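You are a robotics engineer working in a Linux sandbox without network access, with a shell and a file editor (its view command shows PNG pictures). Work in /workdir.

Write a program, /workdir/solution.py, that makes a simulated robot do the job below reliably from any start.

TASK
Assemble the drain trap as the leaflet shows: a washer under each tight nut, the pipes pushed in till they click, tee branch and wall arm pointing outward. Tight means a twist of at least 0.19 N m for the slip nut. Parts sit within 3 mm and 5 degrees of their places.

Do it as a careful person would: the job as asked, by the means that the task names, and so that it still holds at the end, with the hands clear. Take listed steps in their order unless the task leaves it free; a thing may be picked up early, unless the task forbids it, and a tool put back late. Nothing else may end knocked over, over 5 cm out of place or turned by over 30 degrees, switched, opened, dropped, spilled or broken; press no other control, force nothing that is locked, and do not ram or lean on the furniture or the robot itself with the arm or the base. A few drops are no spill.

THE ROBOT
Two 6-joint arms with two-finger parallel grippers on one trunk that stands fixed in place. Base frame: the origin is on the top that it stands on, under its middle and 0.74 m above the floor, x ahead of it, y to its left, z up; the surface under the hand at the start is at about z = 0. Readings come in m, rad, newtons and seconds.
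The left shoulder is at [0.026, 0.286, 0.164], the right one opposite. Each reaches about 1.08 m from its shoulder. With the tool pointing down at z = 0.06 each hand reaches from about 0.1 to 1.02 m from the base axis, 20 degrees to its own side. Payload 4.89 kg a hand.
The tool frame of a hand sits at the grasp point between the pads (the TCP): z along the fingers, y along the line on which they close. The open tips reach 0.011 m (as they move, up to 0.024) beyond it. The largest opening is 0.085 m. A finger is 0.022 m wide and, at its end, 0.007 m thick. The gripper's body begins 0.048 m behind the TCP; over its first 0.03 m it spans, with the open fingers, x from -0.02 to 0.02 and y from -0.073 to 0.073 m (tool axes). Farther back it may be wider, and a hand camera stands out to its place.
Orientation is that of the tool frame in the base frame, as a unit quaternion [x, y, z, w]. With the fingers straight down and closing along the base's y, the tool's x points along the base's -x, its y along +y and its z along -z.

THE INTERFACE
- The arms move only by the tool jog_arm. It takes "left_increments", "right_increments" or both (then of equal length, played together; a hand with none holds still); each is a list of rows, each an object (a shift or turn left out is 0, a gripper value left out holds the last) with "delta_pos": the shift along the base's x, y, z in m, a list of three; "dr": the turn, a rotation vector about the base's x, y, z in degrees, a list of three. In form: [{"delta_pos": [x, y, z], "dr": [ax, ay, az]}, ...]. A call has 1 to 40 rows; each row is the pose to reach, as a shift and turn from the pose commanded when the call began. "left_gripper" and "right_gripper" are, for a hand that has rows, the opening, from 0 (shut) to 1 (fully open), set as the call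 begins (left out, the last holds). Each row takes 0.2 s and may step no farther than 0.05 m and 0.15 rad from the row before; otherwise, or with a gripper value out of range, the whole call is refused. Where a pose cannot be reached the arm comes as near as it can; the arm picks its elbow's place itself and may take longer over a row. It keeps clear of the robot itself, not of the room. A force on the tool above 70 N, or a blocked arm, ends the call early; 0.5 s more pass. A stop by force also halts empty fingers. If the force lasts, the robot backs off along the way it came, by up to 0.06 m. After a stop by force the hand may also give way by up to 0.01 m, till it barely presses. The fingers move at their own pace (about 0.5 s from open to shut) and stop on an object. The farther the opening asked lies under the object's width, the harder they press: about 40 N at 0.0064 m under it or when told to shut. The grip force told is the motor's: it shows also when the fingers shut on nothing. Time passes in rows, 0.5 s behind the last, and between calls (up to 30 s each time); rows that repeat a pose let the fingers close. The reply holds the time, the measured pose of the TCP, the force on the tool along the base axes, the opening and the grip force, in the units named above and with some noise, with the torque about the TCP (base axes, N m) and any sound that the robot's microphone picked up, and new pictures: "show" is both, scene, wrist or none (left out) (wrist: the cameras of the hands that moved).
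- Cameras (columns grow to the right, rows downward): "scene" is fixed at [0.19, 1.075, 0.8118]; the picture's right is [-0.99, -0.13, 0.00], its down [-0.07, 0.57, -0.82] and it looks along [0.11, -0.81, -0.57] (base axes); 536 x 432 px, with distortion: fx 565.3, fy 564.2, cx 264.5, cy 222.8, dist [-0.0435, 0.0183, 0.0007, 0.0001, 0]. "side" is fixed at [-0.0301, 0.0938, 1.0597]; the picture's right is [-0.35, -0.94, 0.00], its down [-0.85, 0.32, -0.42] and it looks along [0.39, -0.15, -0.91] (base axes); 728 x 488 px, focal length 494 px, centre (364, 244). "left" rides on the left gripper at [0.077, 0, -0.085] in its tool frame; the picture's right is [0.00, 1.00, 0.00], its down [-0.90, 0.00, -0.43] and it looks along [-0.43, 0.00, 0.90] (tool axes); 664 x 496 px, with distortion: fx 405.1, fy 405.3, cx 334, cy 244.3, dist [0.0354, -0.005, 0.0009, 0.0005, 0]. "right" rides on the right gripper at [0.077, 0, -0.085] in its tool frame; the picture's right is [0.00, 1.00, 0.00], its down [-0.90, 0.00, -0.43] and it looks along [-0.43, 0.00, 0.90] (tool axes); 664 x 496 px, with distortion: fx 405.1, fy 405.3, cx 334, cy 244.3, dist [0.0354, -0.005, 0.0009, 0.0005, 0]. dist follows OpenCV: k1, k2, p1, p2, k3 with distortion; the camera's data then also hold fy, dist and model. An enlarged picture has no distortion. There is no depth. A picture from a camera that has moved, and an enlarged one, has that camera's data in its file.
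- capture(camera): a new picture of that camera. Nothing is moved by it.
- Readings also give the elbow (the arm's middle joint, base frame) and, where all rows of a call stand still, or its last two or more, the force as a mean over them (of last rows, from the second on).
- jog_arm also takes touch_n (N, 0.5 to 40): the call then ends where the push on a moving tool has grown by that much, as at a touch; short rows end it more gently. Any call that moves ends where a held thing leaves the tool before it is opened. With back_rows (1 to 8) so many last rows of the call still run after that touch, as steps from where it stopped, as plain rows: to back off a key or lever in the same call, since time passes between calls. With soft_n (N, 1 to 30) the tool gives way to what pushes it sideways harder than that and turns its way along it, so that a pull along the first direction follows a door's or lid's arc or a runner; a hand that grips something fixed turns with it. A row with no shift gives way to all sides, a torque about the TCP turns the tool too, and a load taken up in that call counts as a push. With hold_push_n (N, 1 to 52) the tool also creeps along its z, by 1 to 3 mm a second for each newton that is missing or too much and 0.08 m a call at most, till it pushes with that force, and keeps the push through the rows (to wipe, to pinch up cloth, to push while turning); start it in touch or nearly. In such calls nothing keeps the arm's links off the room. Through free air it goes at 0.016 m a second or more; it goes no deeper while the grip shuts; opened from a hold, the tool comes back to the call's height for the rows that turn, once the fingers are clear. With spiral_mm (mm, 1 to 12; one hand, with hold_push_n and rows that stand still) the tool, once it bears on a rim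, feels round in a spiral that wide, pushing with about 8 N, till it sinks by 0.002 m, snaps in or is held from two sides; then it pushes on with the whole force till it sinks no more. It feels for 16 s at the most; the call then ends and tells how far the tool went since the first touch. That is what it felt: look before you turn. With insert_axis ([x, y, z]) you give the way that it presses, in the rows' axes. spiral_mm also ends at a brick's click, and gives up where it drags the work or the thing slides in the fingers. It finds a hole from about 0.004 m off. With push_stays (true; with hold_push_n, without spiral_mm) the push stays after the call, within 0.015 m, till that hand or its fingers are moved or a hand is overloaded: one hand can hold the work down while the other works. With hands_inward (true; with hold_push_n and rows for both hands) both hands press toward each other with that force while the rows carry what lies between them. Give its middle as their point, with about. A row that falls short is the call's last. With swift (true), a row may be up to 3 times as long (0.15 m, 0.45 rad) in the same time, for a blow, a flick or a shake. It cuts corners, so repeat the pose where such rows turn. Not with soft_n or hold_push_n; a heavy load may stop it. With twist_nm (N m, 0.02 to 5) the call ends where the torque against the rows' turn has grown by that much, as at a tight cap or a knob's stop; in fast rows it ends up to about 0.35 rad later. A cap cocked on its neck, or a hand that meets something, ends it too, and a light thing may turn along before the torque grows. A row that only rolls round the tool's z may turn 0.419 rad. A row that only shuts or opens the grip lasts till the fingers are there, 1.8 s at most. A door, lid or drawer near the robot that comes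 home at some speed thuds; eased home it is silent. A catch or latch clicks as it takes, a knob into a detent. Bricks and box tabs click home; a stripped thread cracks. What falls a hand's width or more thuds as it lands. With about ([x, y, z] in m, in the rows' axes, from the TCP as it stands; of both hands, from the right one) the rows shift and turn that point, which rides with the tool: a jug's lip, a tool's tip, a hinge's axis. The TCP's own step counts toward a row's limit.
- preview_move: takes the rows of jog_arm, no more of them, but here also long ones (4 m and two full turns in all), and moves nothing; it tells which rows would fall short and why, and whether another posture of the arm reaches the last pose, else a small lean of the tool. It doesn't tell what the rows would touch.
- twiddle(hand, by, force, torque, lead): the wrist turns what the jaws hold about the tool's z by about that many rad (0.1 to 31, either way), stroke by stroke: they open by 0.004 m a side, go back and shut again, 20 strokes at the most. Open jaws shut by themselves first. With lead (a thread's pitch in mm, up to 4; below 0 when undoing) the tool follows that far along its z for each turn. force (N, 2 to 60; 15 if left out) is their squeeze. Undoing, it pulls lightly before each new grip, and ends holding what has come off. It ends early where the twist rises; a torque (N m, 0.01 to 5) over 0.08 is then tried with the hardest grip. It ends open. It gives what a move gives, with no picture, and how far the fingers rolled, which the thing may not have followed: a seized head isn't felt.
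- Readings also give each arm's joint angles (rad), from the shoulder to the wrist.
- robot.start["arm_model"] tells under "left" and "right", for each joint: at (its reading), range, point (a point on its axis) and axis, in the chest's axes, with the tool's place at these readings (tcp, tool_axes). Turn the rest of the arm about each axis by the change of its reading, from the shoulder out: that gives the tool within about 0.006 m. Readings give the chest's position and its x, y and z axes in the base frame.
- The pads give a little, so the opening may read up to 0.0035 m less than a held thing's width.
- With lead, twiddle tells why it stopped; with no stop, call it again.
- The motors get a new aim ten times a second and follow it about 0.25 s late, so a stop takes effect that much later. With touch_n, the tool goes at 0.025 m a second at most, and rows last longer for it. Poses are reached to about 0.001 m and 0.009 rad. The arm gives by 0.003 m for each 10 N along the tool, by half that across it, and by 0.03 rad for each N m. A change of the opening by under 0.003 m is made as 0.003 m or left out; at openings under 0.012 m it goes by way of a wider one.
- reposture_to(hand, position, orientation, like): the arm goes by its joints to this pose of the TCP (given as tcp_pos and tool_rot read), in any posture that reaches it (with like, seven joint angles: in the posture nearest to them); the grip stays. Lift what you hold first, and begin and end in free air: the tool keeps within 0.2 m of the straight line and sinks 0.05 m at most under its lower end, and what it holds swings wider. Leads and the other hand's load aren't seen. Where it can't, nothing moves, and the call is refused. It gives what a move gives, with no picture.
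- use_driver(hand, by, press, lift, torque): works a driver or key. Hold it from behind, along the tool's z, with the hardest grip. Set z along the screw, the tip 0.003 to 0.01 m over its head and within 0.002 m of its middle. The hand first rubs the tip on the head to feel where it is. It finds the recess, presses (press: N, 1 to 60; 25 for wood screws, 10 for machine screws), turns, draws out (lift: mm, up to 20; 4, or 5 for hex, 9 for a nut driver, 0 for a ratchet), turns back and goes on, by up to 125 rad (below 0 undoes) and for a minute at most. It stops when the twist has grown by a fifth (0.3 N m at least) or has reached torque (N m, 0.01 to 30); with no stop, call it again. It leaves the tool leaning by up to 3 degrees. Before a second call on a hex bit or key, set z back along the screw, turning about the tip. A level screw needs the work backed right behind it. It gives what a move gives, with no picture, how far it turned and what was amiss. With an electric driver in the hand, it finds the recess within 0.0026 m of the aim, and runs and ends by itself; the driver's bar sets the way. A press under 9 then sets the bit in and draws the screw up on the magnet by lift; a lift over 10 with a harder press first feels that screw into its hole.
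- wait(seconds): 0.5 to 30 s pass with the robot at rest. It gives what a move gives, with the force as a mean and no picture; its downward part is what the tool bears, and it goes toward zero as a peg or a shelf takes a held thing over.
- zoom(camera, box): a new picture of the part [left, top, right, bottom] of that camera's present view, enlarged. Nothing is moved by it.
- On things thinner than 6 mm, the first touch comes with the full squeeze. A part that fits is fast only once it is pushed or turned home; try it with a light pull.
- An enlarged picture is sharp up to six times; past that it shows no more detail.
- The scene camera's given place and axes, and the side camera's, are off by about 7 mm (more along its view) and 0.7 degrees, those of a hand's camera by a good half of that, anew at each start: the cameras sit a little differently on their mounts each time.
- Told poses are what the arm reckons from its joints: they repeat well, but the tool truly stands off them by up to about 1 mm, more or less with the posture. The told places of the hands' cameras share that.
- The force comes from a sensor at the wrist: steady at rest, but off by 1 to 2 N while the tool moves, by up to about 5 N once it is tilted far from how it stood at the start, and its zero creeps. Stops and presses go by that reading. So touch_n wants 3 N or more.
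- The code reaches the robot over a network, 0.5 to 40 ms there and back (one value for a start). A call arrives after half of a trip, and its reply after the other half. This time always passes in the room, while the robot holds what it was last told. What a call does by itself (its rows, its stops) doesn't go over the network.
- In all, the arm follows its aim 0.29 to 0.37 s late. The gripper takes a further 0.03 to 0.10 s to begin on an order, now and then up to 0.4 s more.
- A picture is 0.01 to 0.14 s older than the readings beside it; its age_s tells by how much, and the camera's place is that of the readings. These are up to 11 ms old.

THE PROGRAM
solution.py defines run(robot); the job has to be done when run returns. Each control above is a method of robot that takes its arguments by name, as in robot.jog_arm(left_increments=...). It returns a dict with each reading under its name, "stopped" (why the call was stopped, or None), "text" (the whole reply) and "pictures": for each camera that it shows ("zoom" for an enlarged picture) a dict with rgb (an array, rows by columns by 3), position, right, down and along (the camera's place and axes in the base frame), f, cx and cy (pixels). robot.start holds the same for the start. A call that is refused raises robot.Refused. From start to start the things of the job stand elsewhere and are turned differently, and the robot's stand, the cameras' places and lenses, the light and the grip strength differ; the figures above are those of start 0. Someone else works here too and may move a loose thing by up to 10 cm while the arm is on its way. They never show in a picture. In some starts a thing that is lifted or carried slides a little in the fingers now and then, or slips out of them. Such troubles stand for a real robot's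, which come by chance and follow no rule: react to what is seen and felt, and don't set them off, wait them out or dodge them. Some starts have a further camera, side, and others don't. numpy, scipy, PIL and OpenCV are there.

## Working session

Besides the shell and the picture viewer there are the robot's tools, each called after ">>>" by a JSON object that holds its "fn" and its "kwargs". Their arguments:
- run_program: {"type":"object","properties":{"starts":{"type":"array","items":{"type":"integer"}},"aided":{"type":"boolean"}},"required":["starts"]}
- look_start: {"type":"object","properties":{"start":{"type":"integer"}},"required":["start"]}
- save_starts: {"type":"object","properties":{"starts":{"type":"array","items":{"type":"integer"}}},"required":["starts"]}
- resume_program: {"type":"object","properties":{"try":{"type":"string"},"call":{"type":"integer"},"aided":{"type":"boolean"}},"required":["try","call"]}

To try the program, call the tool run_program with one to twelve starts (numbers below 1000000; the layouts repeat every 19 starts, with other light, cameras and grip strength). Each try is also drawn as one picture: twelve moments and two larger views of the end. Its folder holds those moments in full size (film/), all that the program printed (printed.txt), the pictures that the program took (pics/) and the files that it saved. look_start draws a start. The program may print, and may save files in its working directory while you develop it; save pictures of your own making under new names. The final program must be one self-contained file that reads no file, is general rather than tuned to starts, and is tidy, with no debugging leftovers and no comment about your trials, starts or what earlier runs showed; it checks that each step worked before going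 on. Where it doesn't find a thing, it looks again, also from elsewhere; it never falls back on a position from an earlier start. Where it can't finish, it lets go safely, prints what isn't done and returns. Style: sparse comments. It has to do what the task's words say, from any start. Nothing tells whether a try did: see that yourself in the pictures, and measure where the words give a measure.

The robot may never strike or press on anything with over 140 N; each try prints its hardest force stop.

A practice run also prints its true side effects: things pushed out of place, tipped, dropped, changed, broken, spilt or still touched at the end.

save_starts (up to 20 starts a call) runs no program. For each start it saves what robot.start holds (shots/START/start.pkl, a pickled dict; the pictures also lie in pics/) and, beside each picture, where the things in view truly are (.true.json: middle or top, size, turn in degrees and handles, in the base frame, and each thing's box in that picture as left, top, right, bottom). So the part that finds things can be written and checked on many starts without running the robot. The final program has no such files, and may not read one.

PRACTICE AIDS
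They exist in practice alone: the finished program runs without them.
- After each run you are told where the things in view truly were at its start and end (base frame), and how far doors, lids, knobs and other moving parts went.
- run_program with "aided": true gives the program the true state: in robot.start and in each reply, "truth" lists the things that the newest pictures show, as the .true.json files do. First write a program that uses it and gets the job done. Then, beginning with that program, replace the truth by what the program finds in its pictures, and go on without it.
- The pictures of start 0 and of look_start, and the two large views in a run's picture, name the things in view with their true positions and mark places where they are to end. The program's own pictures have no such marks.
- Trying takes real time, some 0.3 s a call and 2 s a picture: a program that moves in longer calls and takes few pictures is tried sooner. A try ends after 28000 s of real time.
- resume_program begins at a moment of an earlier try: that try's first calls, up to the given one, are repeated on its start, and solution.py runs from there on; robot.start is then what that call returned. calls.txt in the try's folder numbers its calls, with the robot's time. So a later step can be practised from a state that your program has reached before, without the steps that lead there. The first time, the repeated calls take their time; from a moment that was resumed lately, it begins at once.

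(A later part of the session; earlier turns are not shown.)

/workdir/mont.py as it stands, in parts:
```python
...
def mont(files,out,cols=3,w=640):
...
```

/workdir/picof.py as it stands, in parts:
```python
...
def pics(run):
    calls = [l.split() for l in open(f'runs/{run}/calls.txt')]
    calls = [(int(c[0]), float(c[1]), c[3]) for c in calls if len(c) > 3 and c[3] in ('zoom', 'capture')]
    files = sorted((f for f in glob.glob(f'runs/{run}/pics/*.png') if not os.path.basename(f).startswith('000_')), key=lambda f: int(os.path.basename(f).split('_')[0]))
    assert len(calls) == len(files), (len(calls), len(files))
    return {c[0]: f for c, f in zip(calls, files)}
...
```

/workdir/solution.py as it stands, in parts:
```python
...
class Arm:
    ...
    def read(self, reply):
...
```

>>> {"fn": "run_program", "kwargs": {"starts": [306,307,308,309,310,311]}}

```text
start 306: the program ran to its end; ended at 758 s after 403 calls; force stops 0; side effects: none; picture: runs/067_start306/film.png
truly, at the start (base frame, m): clamped trap bend middle [0.252, -0.009, 0.059], turned 80.0 degrees; slip washer middle [0.231, 0.332, 0.009], turned -80.0 degrees; slip washer middle [0.243, 0.261, 0.009], turned -80.0 degrees; slip washer middle [0.255, 0.19, 0.009], turned -80.0 degrees; slip nut middle [0.242, -0.247, 0.014], turned -88.0 degrees; slip nut middle [0.244, -0.325, 0.014], turned -88.0 degrees; baffle tee middle [0.329, 0.31, 0.059], turned -80.0 degrees; wall arm middle [0.338, -0.31, 0.059], turned -88.0 degrees; slip nut middle [0.247, -0.404, 0.014], turned -88.0 degrees; tailpiece middle [0.346, 0.207, 0.047], turned -80.0 degrees; drain trap leaflet middle [0.512, -0.265, 0.133], turned -90.0 degrees; blue work t-shirt middle [0.527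, 0.098, 0.04], its own corners (two of the hem, then the upper outer ends) [[0.41, 0.108, 0.002], [0.538, 0.117, 0.002], [0.426, -0.006, 0.002], [0.454, 0.169, 0.001]], the middle of its top edge [0.661, 0.074, 0.005], 13% lying open; slip nut tray middle [0.288, -0.324, 0.038], turned -88.0 degrees; slip washer tray middle [0.29, 0.269, 0.015], turned -80.0 degrees
truly, at the end (base frame, m): clamped trap bend middle [0.251, -0.008, 0.059], turned 80.0 degrees; slip washer middle [0.243, -0.053, 0.206], turned -119.0 degrees; slip washer middle [0.259, 0.038, 0.12], turned -99.0 degrees; slip washer middle [0.243, -0.053, 0.12], turned -101.0 degrees; slip nut middle [0.243, -0.053, 0.117], turned -81.0 degrees; slip nut middle [0.259, 0.038, 0.117], turned -102.0 degrees; baffle tee middle [0.24, -0.066, 0.149], turned 80.0 degrees; wall arm middle [0.269, 0.095, 0.149], turned 80.0 degrees; slip nut middle [0.243, -0.053, 0.203], turned -82.0 degrees; tailpiece middle [0.243, -0.053, 0.223], turned -123.0 degrees; slip washer tray middle [0.29, 0.269, 0.015], turned -80.0 degrees; blue work t-shirt middle [0.527, 0.098, 0.04], its own corners (two of the hem, then the upper outer ends) [[0.41, 0.108, 0.002], [0.538, 0.117, 0.002], [0.426, -0.006, 0.002], [0.454, 0.169, 0.001]], the middle of its top edge [0.661, 0.074, 0.005], 13% lying open; grinding chamber leaflet middle [0.629, -0.115, 0.813], turned -90.0 degrees

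start 307: the program ran to its end; ended at 755 s after 390 calls; force stops 0; side effects: none; picture: runs/067_start307/film.png
truly, at the start (base frame, m): clamped trap bend middle [0.264, -0.029, 0.059], turned -13.0 degrees; slip washer middle [0.231, 0.33, 0.009], turned -90.0 degrees; slip washer middle [0.231, 0.258, 0.009], turned -90.0 degrees; slip washer middle [0.23, 0.186, 0.009], turned -90.0 degrees; slip nut middle [0.244, -0.223, 0.014], turned -101.0 degrees; slip nut middle [0.229, -0.301, 0.014], turned -101.0 degrees; baffle tee middle [0.324, 0.291, 0.059], turned -90.0 degrees; wall arm middle [0.323, -0.307, 0.059], turned -101.0 degrees; slip nut middle [0.213, -0.378, 0.014], turned -101.0 degrees; tailpiece middle [0.323, 0.187, 0.047], turned -90.0 degrees; blue work t-shirt middle [0.527, 0.099, 0.04], its own corners (two of the hem, then the upper outer ends) [[0.41, 0.109, 0.002], [0.538, 0.117, 0.002], [0.426, -0.005, 0.002], [0.454, 0.169, 0.001]], the middle of its top edge [0.661, 0.075, 0.005], 13% lying open; drain trap leaflet middle [0.539, -0.289, 0.133], turned -93.0 degrees; slip washer tray middle [0.279, 0.257, 0.015], turned -90.0 degrees; slip nut tray middle [0.272, -0.309, 0.038], turned -101.0 degrees
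truly, at the end (base frame, m): clamped trap bend middle [0.263, -0.028, 0.059], turned -14.0 degrees; slip washer middle [0.218, -0.016, 0.206], turned -130.0 degrees; slip washer middle [0.307, -0.039, 0.12], turned -110.0 degrees; slip washer middle [0.218, -0.017, 0.12], turned -111.0 degrees; slip nut middle [0.307, -0.039, 0.117], turned -96.0 degrees; slip nut middle [0.218, -0.017, 0.117], turned -102.0 degrees; baffle tee middle [0.205, -0.013, 0.149], turned -13.0 degrees; wall arm middle [0.364, -0.052, 0.149], turned -13.0 degrees; slip nut middle [0.218, -0.017, 0.203], turned -16.0 degrees; tailpiece middle [0.218, -0.017, 0.223], turned -83.0 degrees; slip washer tray middle [0.279, 0.257, 0.015], turned -90.0 degrees; blue work t-shirt middle [0.527, 0.099, 0.04], its own corners (two of the hem, then the upper outer ends) [[0.41, 0.109, 0.002], [0.538, 0.117, 0.002], [0.426, -0.005, 0.002], [0.454, 0.169, 0.001]], the middle of its top edge [0.661, 0.075, 0.005], 13% lying open; grinding chamber leaflet middle [0.629, -0.115, 0.813], turned -90.0 degrees

start 308: the program ran to its end; ended at 819 s after 426 calls; force stops 0; side effects: none; picture: runs/067_start308/film.png
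truly, at the start (base frame, m): clamped trap bend middle [0.17, -0.09, 0.059], turned 2.0 degrees; slip washer middle [0.197, 0.277, 0.009], turned -88.0 degrees; slip washer middle [0.199, 0.205, 0.009], turned -88.0 degrees; slip washer middle [0.201, 0.133, 0.009], turned -88.0 degrees; slip nut middle [0.201, -0.289, 0.014], turned -86.0 degrees; slip nut middle [0.206, -0.368, 0.014], turned -86.0 degrees; baffle tee middle [0.291, 0.241, 0.059], turned -88.0 degrees; wall arm middle [0.299, -0.349, 0.059], turned -86.0 degrees; slip nut middle [0.212, -0.446, 0.014], turned -86.0 degrees; tailpiece middle [0.294, 0.138, 0.047], turned -88.0 degrees; blue work t-shirt middle [0.477, 0.049, 0.04], its own corners (two of the hem, then the upper outer ends) [[0.36, 0.059, 0.002], [0.488, 0.067, 0.002], [0.377, -0.055, 0.002], [0.404, 0.119, 0.001]], the middle of its top edge [0.611, 0.025, 0.005], 13% lying open; folded work t-shirt middle [0.479, -0.721, 0.037], turned -89.0 degrees; folded work t-shirt middle [0.496, -0.716, 0.017], turned -91.0 degrees; shirt board middle [0.485, -0.717, 0.004], turned -90.0 degrees
truly, at the end (base frame, m): clamped trap bend middle [0.169, -0.087, 0.059], turned 1.0 degrees; slip washer middle [0.123, -0.088, 0.206], turned -90.0 degrees; slip washer middle [0.215, -0.087, 0.12], turned -137.0 degrees; slip nut middle [0.123, -0.088, 0.117], turned -121.0 degrees; slip nut middle [0.215, -0.087, 0.117], turned -121.0 degrees; baffle tee middle [0.11, -0.088, 0.149], turned 1.0 degrees; wall arm middle [0.273, -0.086, 0.149], turned 1.0 degrees; slip nut middle [0.123, -0.088, 0.203], turned -151.0 degrees; tailpiece middle [0.123, -0.088, 0.223], turned -84.0 degrees; slip washer tray middle [0.247, 0.206, 0.015], turned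 -88.0 degrees; grinding chamber leaflet middle [0.579, -0.165, 0.813], turned -90.0 degrees; blue work t-shirt middle [0.477, 0.049, 0.04], its own corners (two of the hem, then the upper outer ends) [[0.36, 0.059, 0.002], [0.488, 0.067, 0.002], [0.377, -0.055, 0.002], [0.404, 0.119, 0.001]], the middle of its top edge [0.611, 0.025, 0.005], 13% lying open

start 309: the program ran to its end; ended at 803 s after 415 calls; force stops 0; side effects: none; picture: runs/067_start309/film.png
truly, at the start (base frame, m): clamped trap bend middle [0.309, -0.004, 0.059], turned -91.0 degrees; slip washer middle [0.231, 0.331, 0.009], turned -94.0 degrees; slip washer middle [0.226, 0.259, 0.009], turned -94.0 degrees; slip washer middle [0.221, 0.188, 0.009], turned -94.0 degrees; slip nut middle [0.236, -0.244, 0.014], turned -92.0 degrees; slip nut middle [0.233, -0.323, 0.014], turned -92.0 degrees; baffle tee middle [0.321, 0.286, 0.059], turned -94.0 degrees; wall arm middle [0.327, -0.315, 0.059], turned -92.0 degrees; slip nut middle [0.23, -0.402, 0.014], turned -92.0 degrees; tailpiece middle [0.314, 0.183, 0.047], turned -94.0 degrees; blue work t-shirt middle [0.527, 0.098, 0.04], its own corners (two of the hem, then the upper outer ends) [[0.41, 0.108, 0.002], [0.538, 0.117, 0.002], [0.426, -0.006, 0.002], [0.454, 0.169, 0.001]], the middle of its top edge [0.661, 0.074, 0.005], 13% lying open; drain trap leaflet middle [0.523, -0.295, 0.133], turned -88.0 degrees; slip washer tray middle [0.274, 0.256, 0.015], turned -94.0 degrees; slip nut tray middle [0.277, -0.325, 0.038], turned -92.0 degrees
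truly, at the end (base frame, m): clamped trap bend middle [0.308, -0.003, 0.059], turned -91.0 degrees; slip washer middle [0.309, 0.043, 0.206], turned -115.0 degrees; slip washer middle [0.307, -0.049, 0.12], turned -116.0 degrees; slip washer middle [0.309, 0.043, 0.12], turned -95.0 degrees; slip nut middle [0.309, 0.043, 0.117], turned -106.0 degrees; slip nut middle [0.307, -0.049, 0.117], turned -106.0 degrees; baffle tee middle [0.309, 0.057, 0.149], turned -91.0 degrees; wall arm middle [0.306, -0.107, 0.149], turned -91.0 degrees; slip nut middle [0.309, 0.043, 0.203], turned -105.0 degrees; tailpiece middle [0.309, 0.043, 0.223], turned -94.0 degrees; slip washer tray middle [0.274, 0.256, 0.015], turned -94.0 degrees; blue work t-shirt middle [0.527, 0.098, 0.04], its own corners (two of the hem, then the upper outer ends) [[0.41, 0.108, 0.002], [0.538, 0.117, 0.002], [0.426, -0.006, 0.002], [0.454, 0.169, 0.001]], the middle of its top edge [0.661, 0.074, 0.005], 13% lying open; grinding chamber leaflet middle [0.629, -0.115, 0.813], turned -90.0 degrees

start 310: the program ran to its end; ended at 735 s after 388 calls; force stops 0; side effects: none; picture: runs/067_start310/film.png
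truly, at the start (base frame, m): clamped trap bend middle [0.212, -0.051, 0.059], turned 94.0 degrees; slip washer middle [0.25, 0.291, 0.009], turned -90.0 degrees; slip washer middle [0.25, 0.219, 0.009], turned -90.0 degrees; slip washer middle [0.251, 0.147, 0.009], turned -90.0 degrees; slip nut middle [0.234, -0.249, 0.014], turned -92.0 degrees; slip nut middle [0.232, -0.328, 0.014], turned -92.0 degrees; baffle tee middle [0.343, 0.253, 0.059], turned -90.0 degrees; wall arm middle [0.326, -0.319, 0.059], turned -92.0 degrees; slip nut middle [0.229, -0.407, 0.014], turned -92.0 degrees; tailpiece middle [0.344, 0.15, 0.047], turned -90.0 degrees; drain trap leaflet middle [0.515, -0.32, 0.133], turned -96.0 degrees; blue work t-shirt middle [0.527, 0.048, 0.04], its own corners (two of the hem, then the upper outer ends) [[0.41, 0.058, 0.002], [0.538, 0.067, 0.002], [0.426, -0.056, 0.002], [0.454, 0.119, 0.001]], the middle of its top edge [0.661, 0.024, 0.005], 13% lying open; slip nut tray middle [0.276, -0.329, 0.038], turned -92.0 degrees; grinding chamber leaflet middle [0.629, -0.165, 0.813], turned -90.0 degrees; slip washer tray middle [0.298, 0.219, 0.015], turned -90.0 degrees
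truly, at the end (base frame, m): clamped trap bend middle [0.211, -0.05, 0.059], turned 94.0 degrees; slip washer middle [0.214, -0.096, 0.206], turned -118.0 degrees; slip washer middle [0.208, -0.004, 0.12], turned -110.0 degrees; slip washer middle [0.214, -0.096, 0.12], turned -90.0 degrees; slip nut middle [0.214, -0.096, 0.117], turned -95.0 degrees; slip nut middle [0.208, -0.004, 0.117], turned -106.0 degrees; baffle tee middle [0.215, -0.11, 0.149], turned 94.0 degrees; wall arm middle [0.204, 0.053, 0.149], turned 94.0 degrees; slip nut middle [0.214, -0.096, 0.203], turned -106.0 degrees; tailpiece middle [0.214, -0.096, 0.223], turned -82.0 degrees; slip washer tray middle [0.298, 0.219, 0.015], turned -90.0 degrees; blue work t-shirt middle [0.527, 0.048, 0.04], its own corners (two of the hem, then the upper outer ends) [[0.41, 0.058, 0.002], [0.538, 0.067, 0.002], [0.426, -0.056, 0.002], [0.454, 0.119, 0.001]], the middle of its top edge [0.661, 0.024, 0.005], 13% lying open; grinding chamber leaflet middle [0.629, -0.165, 0.813], turned -90.0 degrees

start 311: the program ran to its end; ended at 749 s after 392 calls; force stops 0; side effects: none; picture: runs/067_start311/film.png
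truly, at the start (base frame, m): clamped trap bend middle [0.186, -0.021, 0.059], turned 49.0 degrees; slip washer middle [0.242, 0.322, 0.009], turned -90.0 degrees; slip washer middle [0.242, 0.25, 0.009], turned -90.0 degrees; slip washer middle [0.242, 0.178, 0.009], turned -90.0 degrees; slip nut middle [0.23, -0.236, 0.014], turned -98.0 degrees; slip nut middle [0.219, -0.314, 0.014], turned -98.0 degrees; baffle tee middle [0.335, 0.284, 0.059], turned -90.0 degrees; wall arm middle [0.314, -0.315, 0.059], turned -98.0 degrees; slip nut middle [0.209, -0.392, 0.014], turned -98.0 degrees; tailpiece middle [0.335, 0.18, 0.047], turned -90.0 degrees; blue work t-shirt middle [0.527, 0.098, 0.04], its own corners (two of the hem, then the upper outer ends) [[0.41, 0.108, 0.002], [0.538, 0.117, 0.002], [0.426, -0.006, 0.002], [0.454, 0.169, 0.001]], the middle of its top edge [0.661, 0.074, 0.005], 13% lying open; drain trap leaflet middle [0.512, -0.293, 0.133], turned -93.0 degrees; slip washer tray middle [0.29, 0.25, 0.015], turned -90.0 degrees; slip nut tray middle [0.263, -0.32, 0.038], turned -98.0 degrees; grinding chamber leaflet middle [0.629, -0.115, 0.813], turned -90.0 degrees
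truly, at the end (base frame, m): clamped trap bend middle [0.185, -0.019, 0.059], turned 49.0 degrees; slip washer middle [0.155, -0.054, 0.206], turned -90.0 degrees; slip washer middle [0.215, 0.016, 0.12], turned -110.0 degrees; slip washer middle [0.155, -0.053, 0.12], turned -90.0 degrees; slip nut middle [0.155, -0.054, 0.117], turned -91.0 degrees; slip nut middle [0.215, 0.016, 0.117], turned 168.0 degrees; baffle tee middle [0.146, -0.064, 0.149], turned 49.0 degrees; wall arm middle [0.253, 0.059, 0.149], turned 49.0 degrees; slip nut middle [0.155, -0.054, 0.203], turned -11.0 degrees; tailpiece middle [0.155, -0.054, 0.223], turned -77.0 degrees; slip washer tray middle [0.29, 0.25, 0.015], turned -90.0 degrees; blue work t-shirt middle [0.527, 0.098, 0.04], its own corners (two of the hem, then the upper outer ends) [[0.41, 0.108, 0.002], [0.538, 0.117, 0.002], [0.426, -0.006, 0.002], [0.454, 0.169, 0.001]], the middle of its top edge [0.661, 0.074, 0.005], 13% lying open; grinding chamber leaflet middle [0.629, -0.115, 0.813], turned -90.0 degrees
```

View /workdir/runs/066_start304/film.png

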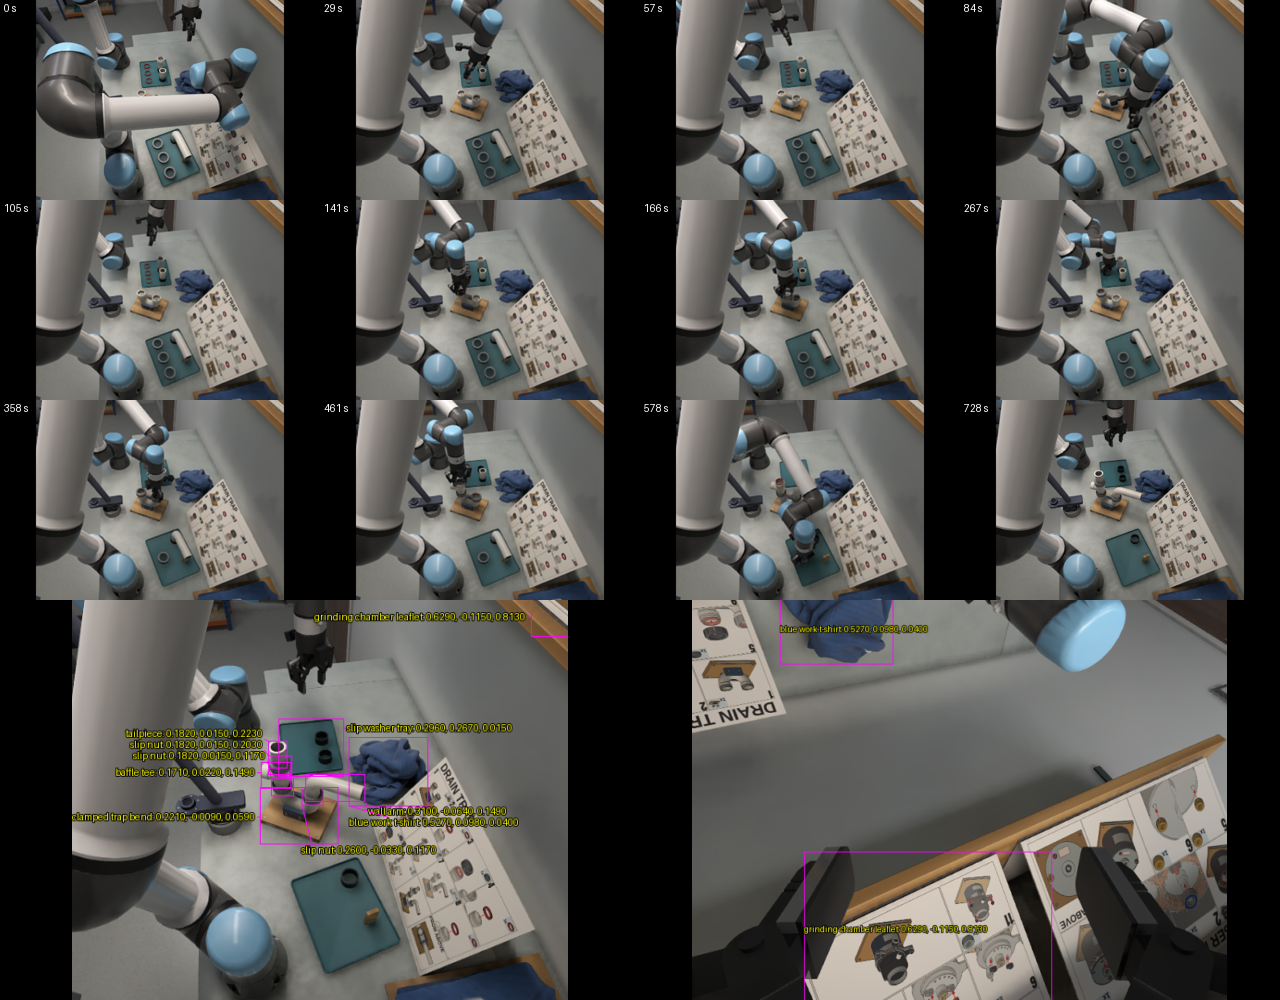

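```bash
cd /workdir && for d in runs/066_* runs/067_*; do echo "$d: printed=$(wc -c < $d/printed.txt) $(cat $d/printed.txt | head -3)"; done; ls runs/067_start308; head -c 1500 runs/067_start308/calls.txt; echo; grep -n -i "twiddle" runs/067_start308/calls.txt | head; ls runs/067_start308/pics | wc -l
```

```text
runs/066_start300: printed=0 
runs/066_start301: printed=0 
runs/066_start302: printed=0 
runs/066_start303: printed=0 
runs/066_start304: printed=0 
runs/066_start305: printed=0 
runs/067_start306: printed=0 
runs/067_start307: printed=0 
runs/067_start308: printed=0 
runs/067_start309: printed=0 
runs/067_start310: printed=0 
runs/067_start311: printed=0 
calls.txt
film
film.png
pics
printed.txt
solution.py
1 3.1 s jog_arm
2 7.6 s jog_arm
3 14.7 s jog_arm
4 14.7 s preview_move
5 18.8 s jog_arm
6 18.8 s capture
7 19.1 s preview_move
8 21.4 s jog_arm
9 21.4 s zoom
10 21.8 s preview_move
11 26.1 s jog_arm
12 26.1 s zoom
13 26.5 s preview_move
14 31.6 s jog_arm
15 31.6 s zoom
16 32.0 s preview_move
17 35.9 s jog_arm
18 35.9 s zoom
19 36.2 s preview_move
20 39.3 s jog_arm
21 39.3 s zoom
22 39.8 s preview_move
23 43.6 s jog_arm
24 43.6 s zoom
25 44.4 s preview_move
26 49.1 s jog_arm
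27 53.8 s jog_arm
28 55.2 s jog_arm
29 55.2 s zoom
30 55.4 s preview_move
31 60.0 s jog_arm
32 64.7 s jog_arm
33 64.7 s capture
34 64.9 s zoom
35 65.1 s zoom
36 65.3 s zoom
37 65.8 s zoom
38 66.0 s zoom
39 66.3 s zoom
40 66.7 s zoom
41 68.4 s zoom
42 70.1 s zoom
43 71.6 s zoom
44 72.0 s zoom
45 72.2 s zoom
46 72.4 s preview_move
47 75.7 s jog_arm
48 75.7 s capture
49 75.7 s zoom
50 75.8 s zoom
51 76.0 s zoom
52 76.1 s zoom
53 76.2 s zoom
54 76.4 s zoom
55 77.2 s zoom
56 77.4 s zoom
57 77.7 s zoom
58 78.0 s zoom
59 83.0 s zoom
60 83.5 s preview_move
61 86.8 s jog_arm
62 86.8 s capture
63 86.8 s zoom
64 86.9 s zoom
65 87.2 s zoom
66 87.7 s zoom
67 87.9 s zoom
68 89.3 s zoom
69 89.7 s zoom
70 90.0 s zoom
71 91.8 s zoom
72 91.9 s zoom
73 92.1 s zoom
74 92.4 s preview_move
75 97.1 s jog_arm
76 100.1 s jog_arm
77 100.1 s capture
78 100.2 s zoom
79 100.3 s zoom
80 100.5 s zoom
81 100.6 s zoom
82 100.8 s zoom
83 100.8 s zoom
84 103.2 s zoom
85 103.7 s zoom
86 107.6 s zoom
87 107.8 s zoom
88 108.0 s zoom
89 108.3 s
159:159 237.2 s twiddle
160:160 272.7 s twiddle
241:241 429.4 s twiddle
242:242 463.3 s twiddle
385:385 723.9 s twiddle
386:386 757.6 s twiddle
308
```

View /workdir/runs/067_start308/film.png

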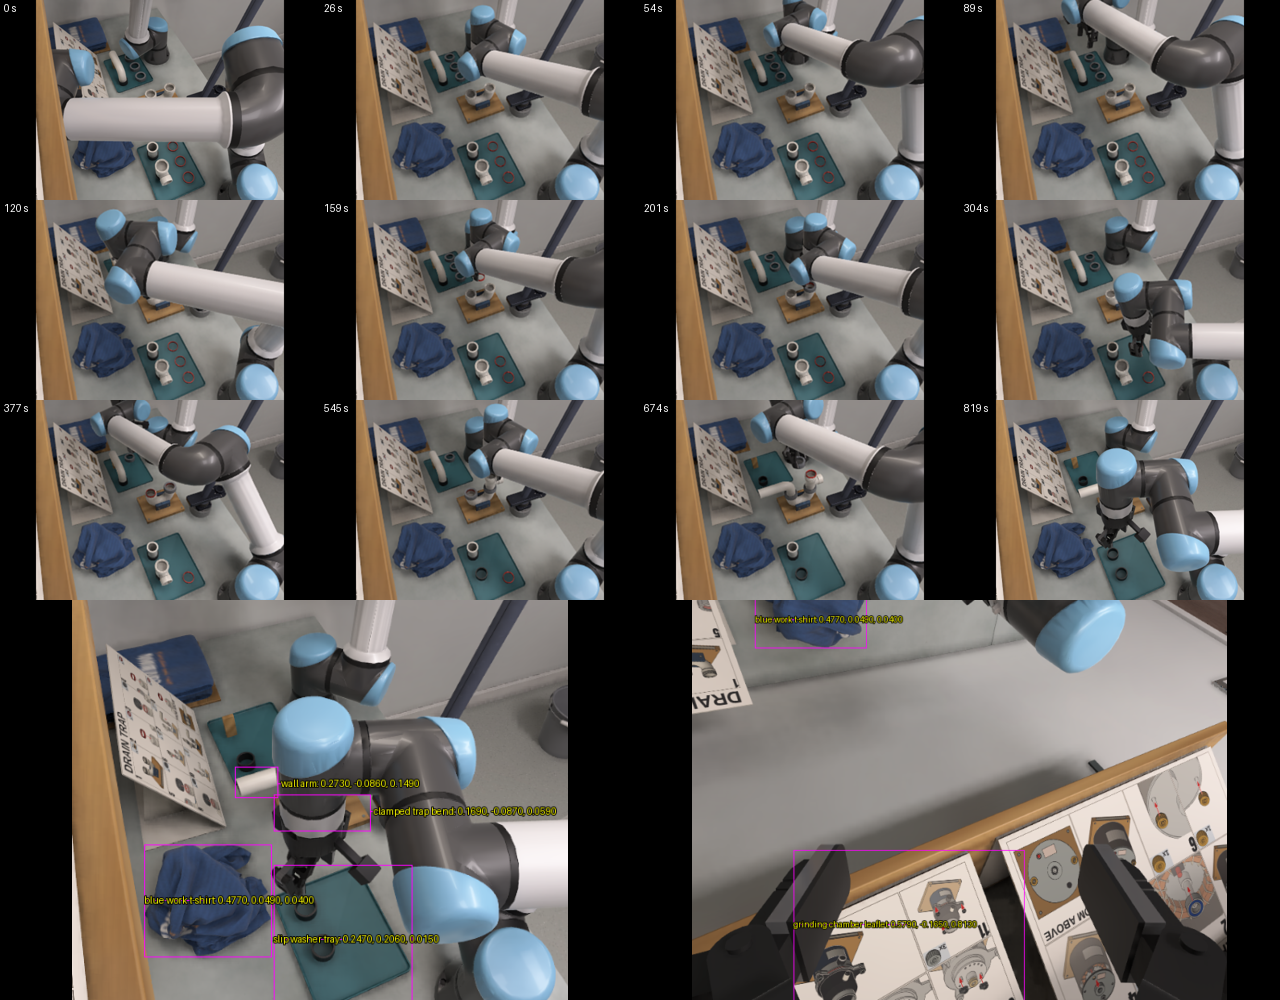

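```bash
cd /workdir && sed -n 100,185p runs/067_start308/calls.txt | tr '\n' ';'; echo; ls runs/067_start308/pics | grep png | tr '\n' ' '; cat mont.py; cat picof.py
```

```text
100 120.4 s zoom;101 120.7 s zoom;102 120.9 s zoom;103 121.1 s preview_move;104 124.4 s jog_arm;105 124.4 s capture;106 124.4 s zoom;107 125.2 s zoom;108 125.6 s zoom;109 130.4 s zoom;110 130.6 s zoom;111 136.4 s preview_move;112 140.4 s jog_arm;113 140.4 s zoom;114 141.8 s jog_arm;115 147.9 s jog_arm;116 147.9 s zoom;117 149.8 s jog_arm;118 152.7 s jog_arm;119 152.7 s preview_move;120 155.0 s jog_arm;121 155.1 s preview_move;122 158.5 s jog_arm;123 158.5 s zoom;124 158.7 s zoom;125 160.4 s jog_arm;126 160.4 s zoom;127 161.8 s jog_arm;128 164.0 s jog_arm;129 165.9 s jog_arm;130 167.5 s jog_arm;131 167.5 s zoom;132 168.2 s preview_move;133 171.4 s jog_arm;134 171.4 s zoom;135 172.8 s jog_arm;136 179.3 s jog_arm;137 179.3 s zoom;138 181.2 s jog_arm;139 184.1 s jog_arm;140 184.1 s preview_move;141 186.4 s jog_arm;142 186.5 s preview_move;143 189.2 s jog_arm;144 189.2 s zoom;145 189.3 s zoom;146 191.0 s jog_arm;147 191.0 s zoom;148 192.4 s jog_arm;149 195.2 s jog_arm;150 196.8 s jog_arm;151 199.0 s jog_arm;152 200.9 s jog_arm;153 200.9 s zoom;154 201.1 s preview_move;155 202.7 s jog_arm;156 202.7 s zoom;157 204.2 s jog_arm;158 207.4 s jog_arm;159 237.2 s twiddle;160 272.7 s twiddle;161 274.8 s jog_arm;162 276.0 s jog_arm;163 277.3 s jog_arm;164 278.6 s jog_arm;165 280.4 s jog_arm;166 282.3 s jog_arm;167 282.3 s zoom;168 282.6 s preview_move;169 286.5 s jog_arm;170 286.5 s zoom;171 287.9 s jog_arm;172 294.1 s jog_arm;173 294.1 s zoom;174 295.9 s jog_arm;175 297.6 s jog_arm;176 297.6 s preview_move;177 299.8 s jog_arm;178 301.7 s jog_arm;179 302.0 s preview_move;180 304.2 s jog_arm;181 304.3 s zoom;182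 305.5 s preview_move;183 310.1 s jog_arm;184 312.0 s jog_arm;185 312.0 s capture;
000_left.png 000_right.png 000_scene.png 000_side.png 008_left.png 012_zoom.png 015_zoom.png 020_zoom.png 023_zoom.png 027_zoom.png 030_zoom.png 037_zoom.png 042_left.png 043_zoom.png 044_zoom.png 046_zoom.png 047_zoom.png 048_zoom.png 049_zoom.png 050_zoom.png 051_zoom.png 052_zoom.png 053_zoom.png 055_zoom.png 056_zoom.png 059_left.png 060_zoom.png 061_zoom.png 062_zoom.png 063_zoom.png 064_zoom.png 065_zoom.png 066_zoom.png 068_zoom.png 069_zoom.png 070_zoom.png 071_zoom.png 075_left.png 076_zoom.png 077_zoom.png 078_zoom.png 079_zoom.png 080_zoom.png 081_zoom.png 083_zoom.png 084_zoom.png 085_zoom.png 086_zoom.png 087_zoom.png 092_left.png 093_zoom.png 094_zoom.png 095_zoom.png 096_zoom.png 097_zoom.png 098_zoom.png 099_zoom.png 101_zoom.png 102_zoom.png 103_zoom.png 104_zoom.png 105_zoom.png 109_left.png 110_zoom.png 111_zoom.png 112_zoom.png 113_zoom.png 114_zoom.png 115_zoom.png 116_zoom.png 117_zoom.png 119_zoom.png 120_zoom.png 123_left.png 124_zoom.png 125_zoom.png 126_zoom.png 127_zoom.png 129_zoom.png 133_zoom.png 137_zoom.png 145_zoom.png 146_zoom.png 148_zoom.png 154_zoom.png 157_zoom.png 161_zoom.png 169_zoom.png 170_zoom.png 172_zoom.png 179_zoom.png 182_zoom.png 195_zoom.png 198_zoom.png 202_zoom.png 211_zoom.png 215_left.png 216_zoom.png 219_zoom.png 223_zoom.png 226_zoom.png 229_zoom.png 237_zoom.png 238_zoom.png 240_zoom.png 246_zoom.png 249_zoom.png 252_zoom.png 260_zoom.png 261_zoom.png 263_zoom.png 269_zoom.png 272_zoom.png 284_zoom.png 287_left.png 290_zoom.png 293_zoom.png 301_zoom.png 302_zoom.png 304_zoom.png 311_zoom.png 314_zoom.png 317_zoom.png 330_zoom.png 333_left.png 337_zoom.png 340_zoom.png 348_zoom.png 349_zoom.png 351_zoom.png 357_zoom.png 360_zoom.png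 363_zoom.png 376_zoom.png 379_zoom.png 382_zoom.png 390_zoom.png 391_zoom.png 393_zoom.png 397_zoom.png 403_zoom.png 406_zoom.png 414_zoom.png 415_zoom.png 417_zoom.png 423_zoom.png 426_zoom.png 437_zoom.png 440_zoom.png 443_zoom.png 450_zoom.png 451_zoom.png 453_zoom.png 467_zoom.png import sys,cv2,numpy as np
def mont(files,out,cols=3,w=640):
    ims=[]
    for f in files:
        im=cv2.imread(f) if isinstance(f,str) else f
        h=int(w*0.75)
        s=min(w/im.shape[1],h/im.shape[0])
        im=cv2.resize(im,None,fx=s,fy=s,interpolation=cv2.INTER_AREA if s<1 else cv2.INTER_CUBIC)
        c=np.zeros((h,w,3),np.uint8); c[:min(h,im.shape[0]),:min(w,im.shape[1])]=im[:h,:w]
        if isinstance(f,str): cv2.putText(c,f[-34:],(4,14),0,0.45,(0,255,255),1)
        ims.append(c)
    while len(ims)%cols: ims.append(np.zeros_like(ims[0]))
    cv2.imwrite(out,np.vstack([np.hstack(ims[i:i+cols]) for i in range(0,len(ims),cols)]))
if __name__=='__main__':
    mont(sys.argv[4:],sys.argv[1],int(sys.argv[2]),int(sys.argv[3]))
import sys, glob, os, re
def pics(run):
    calls = [l.split() for l in open(f'runs/{run}/calls.txt')]
    calls = [(int(c[0]), float(c[1]), c[3]) for c in calls if len(c) > 3 and c[3] in ('zoom', 'capture')]
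    files = sorted((f for f in glob.glob(f'runs/{run}/pics/*.png') if not os.path.basename(f).startswith('000_')), key=lambda f: int(os.path.basename(f).split('_')[0]))
    assert len(calls) == len(files), (len(calls), len(files))
    return {c[0]: f for c, f in zip(calls, files)}
if __name__ == '__main__':
    p = pics(sys.argv[1]); print(' '.join(p[int(c)] for c in sys.argv[2:]))
```

```bash
cd /workdir && python3 mont.py m.png 3 420 $(python3 picof.py 067_start308 126 131 144 147 156 167)
for d in runs/066_* runs/067_*; do echo "$d twiddles=$(grep -c twiddle $d/calls.txt) captures at: $(grep capture $d/calls.txt | awk '$2>135{printf "%s(%d) ", $1,$2}')"; done
```

```text
runs/066_start300 twiddles=6 captures at: 260(431) 303(493) 
runs/066_start301 twiddles=6 captures at: 221(412) 264(477) 
runs/066_start302 twiddles=6 captures at: 195(287) 260(448) 303(514) 
runs/066_start303 twiddles=6 captures at: 239(412) 282(473) 
runs/066_start304 twiddles=6 captures at: 222(401) 265(470) 
runs/066_start305 twiddles=6 captures at: 228(408) 293(513) 
runs/067_start306 twiddles=6 captures at: 229(421) 273(487) 
runs/067_start307 twiddles=6 captures at: 214(420) 257(488) 
runs/067_start308 twiddles=6 captures at: 185(312) 250(473) 293(550) 
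runs/067_start309 twiddles=6 captures at: 177(312) 242(473) 285(536) 
runs/067_start310 twiddles=6 captures at: 212(404) 256(469) 
runs/067_start311 twiddles=6 captures at: 215(409) 257(471) 
```

View /workdir/m.png

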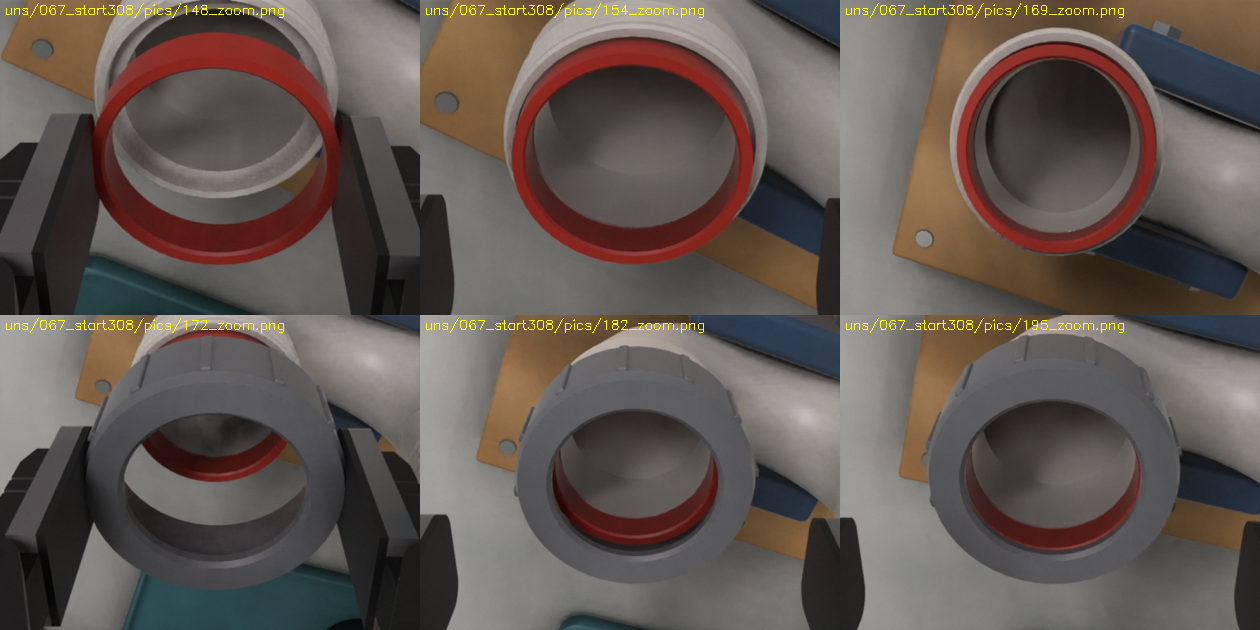

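```bash
cd /workdir && python3 - <<'E'
import glob
for d in sorted(glob.glob('runs/066_*')+glob.glob('runs/067_*')):
    c=[l.split() for l in open(d+'/calls.txt')]
    c=[x for x in c if len(x)>3]
    # start after the listing
    last=max(i for i,x in enumerate(c) if x[3]=='capture' and float(x[1])<140)
    while c[last][3] in('capture','zoom'): last+=1
    s=''.join({'jog_arm':'j','zoom':'z','preview_move':'p','capture':'C','twiddle':'T','wait':'w'}.get(x[3],'?') for x in c[last:])
    print(d,last+1,len(s)); print('  ',s.replace('TT','TT|'))
E
```

```text
runs/066_start300 126 309
   pjzjjzjjpjjpjzpjzpjzpjzjjzjjjpjpjzzjzjjjjzpjzjjzjjpjpjzzjzjjjjjzpjzjjTT|jjjjzpjzjjzjjpjpjzzjzjjjjjzpjzjjzjjpjpjzzjzjjjjjzpjzjjTT|jjjjzpjCpjzjjzjjpjpjzzjzjjjjjzpjzjjzjjjjjjjjjjjzpjCpjzjjzjjpjpjzzjzjjjjjzpjzjjzjjjjjjjjjjjjzpjjzjjzjjpjpjzzjzjjjzpjzjjzjjpjpjzzjzjjjjjzpjzjjTT|jjjjzpjzjjzjjpjpjzzjzjjjjjjjjjjjjzjjpjpj
runs/066_start301 109 289
   pjzjjzjjpjpjzzjzjjjjzpjzjjzjjpjpjzzjzjjjjjzpjzjjTT|jjjjzpjzjjzjjpjpjzzjzjjjjzpjzjjzjjpjpjzzjzjjjjjzpjzjjTT|jjjjzpjCpjzjjzjjpjpjzzjzjjjjjzpjzjjzjjjjjjjjjjjzpjCpjzjjzjjpjpjzzjzjjjjjzpjzjjzjjjjjjjjjjjjzpjzjjzjjpjpjzzjzjjjjzpjzjjzjjpjpjjzzjzjjjjjzpjzjjTT|jjjjzpjzjjzjjpjpjzzjzjjjjjjjjjjjjjzjjpjpj
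runs/066_start302 123 315
   pjzjjzjjpjpjzzjzjjjjzpjzjjzjjpjpjzzjzjjjjjzpjzjjTT|jjjjzpjzjjzjjpjjpjzpjjCzpjzpjzpjzjjzjjpjpjzzjzjjjjzpjzjjzjjpjpjzzjzjjjjjzpjzjjTT|jjjjzpjCpjzjjzjjpjpjzzjzjjjjjzpjzjjzjjjjjjjjjjjzpjCpjzjjzjjpjpjzzjzjjjjjzpjzjjzjjjjjjjjjjjjzpjjzjjzjjpjpjzzjzjjjjzpjzjjzjjpjpjzzjzjjjjjzpjzjjTT|jjjjzpjzjjzjjpjpjzzjzjjjjjjjjjjjjjjzjjpjpj
runs/066_start303 127 284
   pjzjjzjjpjpjzzjzjjjjzpjzjjzjjpjpjzzjzjjjjjzpjzjjTT|jjjjzpjzjjzjjjpjpjzzjzjjjzpjzjjzjjpjpjzzjzjjjjjzpjzjjTT|jjjjzpjCpjzjjzjjpjpjzzjzjjjjjzpjzjjzjjjjjjjjjjjzpjCpjzjjzjjpjpjzzjzjjjjjzpjzjjzjjjjjjjjjjjzpjzjjzjjjpjpjzzjzjjjzpjzjjzjjpjpjzzjzjjjjjzpjzjjTT|jjjjzpjzjjzjjpjpjzzjzjjjjjjjjjjjjzpjpj
runs/066_start304 110 283
   pjzjjzjjpjpjzzjzjjjjzpjzjjzjjpjpjzzjzjjjjjzpjzjjTT|jjjjzpjzjjzjjpjpjzzjzjjjjzpjzjjzjjpjpjzzjzjjjjjzpjzjjTT|jjjjzpjCpjzjjzjjpjpjzzjzjjjjjzpjzjjzjjjjjjjjjjjzpjCpjzjjzjjpjpjzzjzjjjjjzpjzjjzjjjjjjjjjjjzpjzjjzjjpjpjzzjzjjjzpjzjjzjjpjpjzzjzjjjjjzpjzjjTT|jjjjzpjzjjzjjpjpjzzjzjjjjjjjjjjjjzpjpj
runs/066_start305 116 311
   pjzjjzjjpjpjzzjzjjjjzpjzjjzjjpjpjzzjzjjjjjzpjzjjTT|jjjjzpjzjjzjjpjpjzzjzjjjjzpjzjjzjjpjpjzzjzjjjjjzpjzjjTT|jjjjzpjCpjzjjzjjpjpjjzzjzjjjjjzpjzjjzjjjjjjjjjjjzpjzjjzjjjpjpjzjzjjjjjpjCpjzjjzjjpjpjjzzjzjjjjjzpjzjjzjjjjjjjjjjjjzpjzjjzjjpjpjzzjzjjjzpjzjjzjjpjpjzzjzjjjjjzpjzjjTT|jjjjzpjzjjzjjpjpjzzjzjjjjjjjjjjjjjjzjjpjpj
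runs/067_start306 117 287
   pjzjjzjjpjpjzzjzjjjjzpjzjjzjjpjpjzzjzjjjjjzpjzjjTT|jjjjzpjzjjzjjpjpjzzjzjjjjzpjzjjzjjpjpjzzjzjjjjjzpjzjjTT|jjjjzpjCpjzjjzjjpjpjjzzjzjjjjjzpjzjjzjjjjjjjjjjjzpjCpjzjjzjjpjpjjzzjzjjjjjzpjzjjzjjjjjjjjjjjzpjzjjzjjpjpjzzjzjjjjzpjzjjzjjpjpjzzjzjjjjjzpjzjjTT|jjjjzpjzjjzjjpjpjzzjzjjjjjjjjjjjjjzpjpj
runs/067_start307 101 290
   pjzjjzjjpjpjzzjzjjjjzpjzjjzjjpjpjzzjzjjjjjzpjzjjTT|jjjjzpjjzjjzjjpjpjzzjzjjjjzpjzjjzjjpjpjzzjzjjjjjzpjzjjTT|jjjjzpjCpjzjjzjjpjpjzzjzjjjjjzpjzjjzjjjjjjjjjjjzpjCpjzjjzjjpjpjzzjzjjjjjzpjzjjzjjjjjjjjjjjjzpjzjjzjjpjpjzzjzjjjjzpjzjjzjjpjpjzzjzjjjjjzpjzjjTT|jjjjzpjzjjzjjpjpjzzjzjjjjjjjjjjjjjjzjjpjpj
runs/067_start308 111 316
   pjzjjzjjpjpjzzjzjjjjzpjzjjzjjpjpjzzjzjjjjjzpjzjjTT|jjjjjjzpjzjjzjjpjjpjzpjjCzpjzpjzpjzjjzjjpjpjzzjzjjjjzpjzjjzjjpjpjzzjzjjjjjzpjzjjTT|jjjjzpjCpjzjjzjjpjpjzzjzjjjjjzpjzjjzjjjjjjjjjjjzpjCpjjzjjzjjpjpjzzjzjjjjjzpjzjjzjjjjjjjjjjjzpjzjjzjjpjpjzzjzjjjzppppjzjjzjjpjpjzzjzjjjjjzpjzjjTT|jjjjzpjzjjzjjpjpjzzjzjjjjjjjjjjjjzjjpjpj
runs/067_start309 100 316
   pjzjjzjjpjpjzzjzjjjjzpjzjjzjjpjpjzzjzjjjjjzpjzjjTT|jjjjzpjzjjzjjjpjjjpjjpjzpjjCzpjzpjzpjzjjzjjpjpjzzjzjjjjzpjzjjzjjpjpjzzjzjjjjjzpjzjjTT|jjjjzpjCpjzjjzjjpjpjzzjzjjjjjzpjzjjzjjjjjjjjjjjzpjCpjzjjzjjpjpjzzjzjjjjjzpjzjjzjjjjjjjjjjjjzpjzjjzjjpjpjzzjzjjjjzpjzjjzjjjpjpjzzjzjjjjjzpjzjjTT|jjjjzpjzjjzjjpjpjzzjzjjjjjjjjjjjjzpjpj
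runs/067_start310 100 289
   pjzjjzjjpjpjzzjzjjjjzpjzjjzjjpjpjzzjzjjjjjzpjzjjTT|jjjjzpjzjjzjjpjpjzzjzjjjjzpjzjjzjjpjpjzzjzjjjjjzpjzjjTT|jjjjzpjCpjzjjzjjpjpjjzzjzjjjjjzpjzjjzjjjjjjjjjjjzpjCpjjzjjzjjjpjpjjzzjzjjjjjzpjzjjzjjjjjjjjjjjjzpjzjjzjjpjpjzzjzjjjzpjzjjzjjpjpjzzjzjjjjjzpjzjjTT|jjjjzpjzjjzjjpjpjzzjzjjjjjjjjjjjjjzpjpj
runs/067_start311 102 291
   pjzjjzjjjpjpjzzjzjjjjzpjzjjzjjpjpjzzjzjjjjjzpjzjjTT|jjjjzpjzjjzjjpjpjzzjzjjjjzpjzjjzjjpjpjzzjzjjjjjzpjzjjTT|jjjjzpjCpjzjjzjjpjpjzzjzjjjjjzpjzjjzjjjjjjjjjjzpjCpjzjjzjjjpjpjzzjzjjjjjzpjzjjzjjjjjjjjjjjjzpjzjjzjjpjpjzzjzjjjjjjjzpjzjjzjjpjpjzzjzjjjjjzpjzjjTT|jjjjzpjjzjjzjjpjpjzzjzjjjjjjjjjjjjjzpjpj
```

```bash
cd /workdir && python3 - <<'E'
import glob
from picof import pics
from mont import mont
fs=[]
for run,a,b in (('066_start300',126,150),('066_start302',180,203),('067_start308',168,193),('067_start309',156,185)):
    p=pics(run); ks=[k for k in p if a<=k<=b]; print(run,ks)
    ks=ks[:6]; fs+= [p[k] for k in ks]+[p[ks[-1]]]*(6-len(ks))
mont(fs,'m.png',6,300)
E
```

```text
066_start300 [128, 131, 139, 142, 145, 148]
066_start302 [180, 183, 191, 195, 196, 199, 202]
067_start308 [170, 173, 181, 185, 186, 189, 192]
067_start309 [157, 160, 173, 177, 178, 181, 184]
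```

View /workdir/m.png

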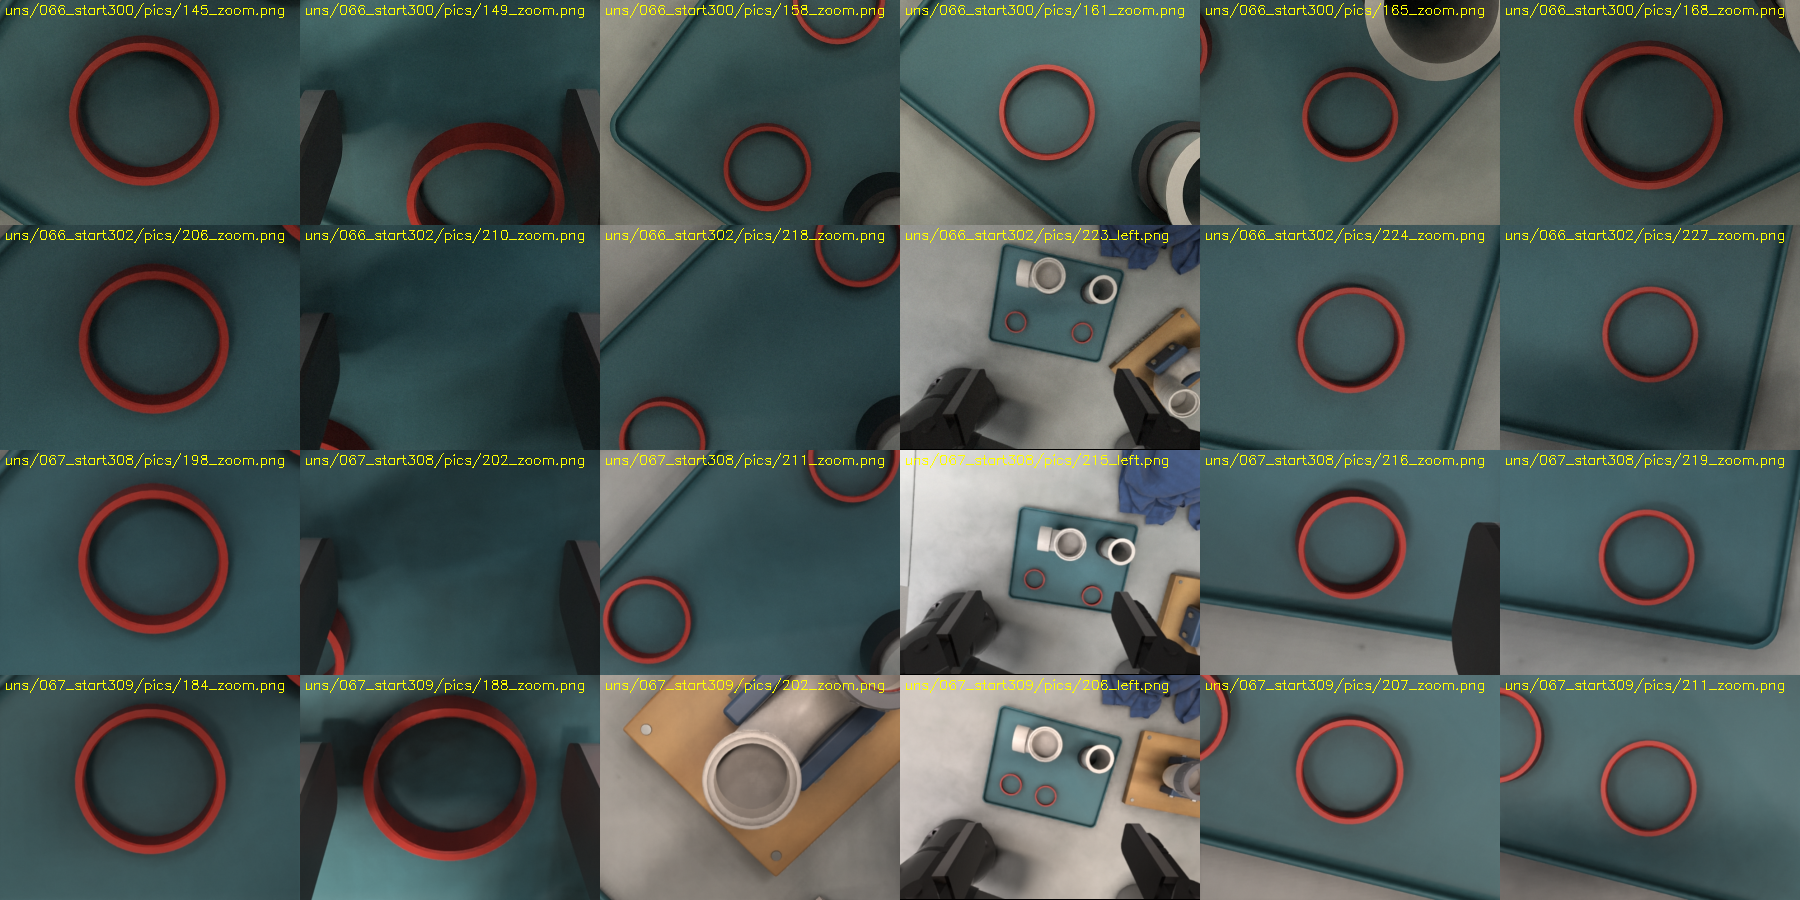

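```bash
cd /workdir && cmp solution.py runs/067_start311/solution.py && cmp solution.py runs/066_start300/solution.py && echo "same file as tried"; grep -n -i -E "trial|practice|truth|debug|pickle|imwrite|imread|np\.load|open\(|earlier run|start [0-9]" solution.py; grep -n "print(" solution.py; python3 - <<'E'
import ast,re
src=open('solution.py').read(); t=ast.parse(src)
names=[n.name for n in ast.walk(t) if isinstance(n,(ast.FunctionDef,ast.ClassDef))]
names+=[x.id for n in t.body if isinstance(n,ast.Assign) for tg in n.targets for x in ast.walk(tg) if isinstance(x,ast.Name)]
names+=[a.asname or a.name for n in t.body if isinstance(n,(ast.Import,ast.ImportFrom)) for a in n.names]
print('unused:',[n for n in set(names) if len(re.findall(r'\b'+n+r'\b',src))<2])
E
```

```text
same file as tried
2024:            print(f'Not done: the {kind.name} is fast in its socket but does not point straight outward.')
2115:        print(f'Stopped: {trouble}. Not done: ' + ', '.join(step[0] for step in steps) + '.')
2119:        print(f'The hand is not back at its resting place: {trouble}.')
unused: []
```

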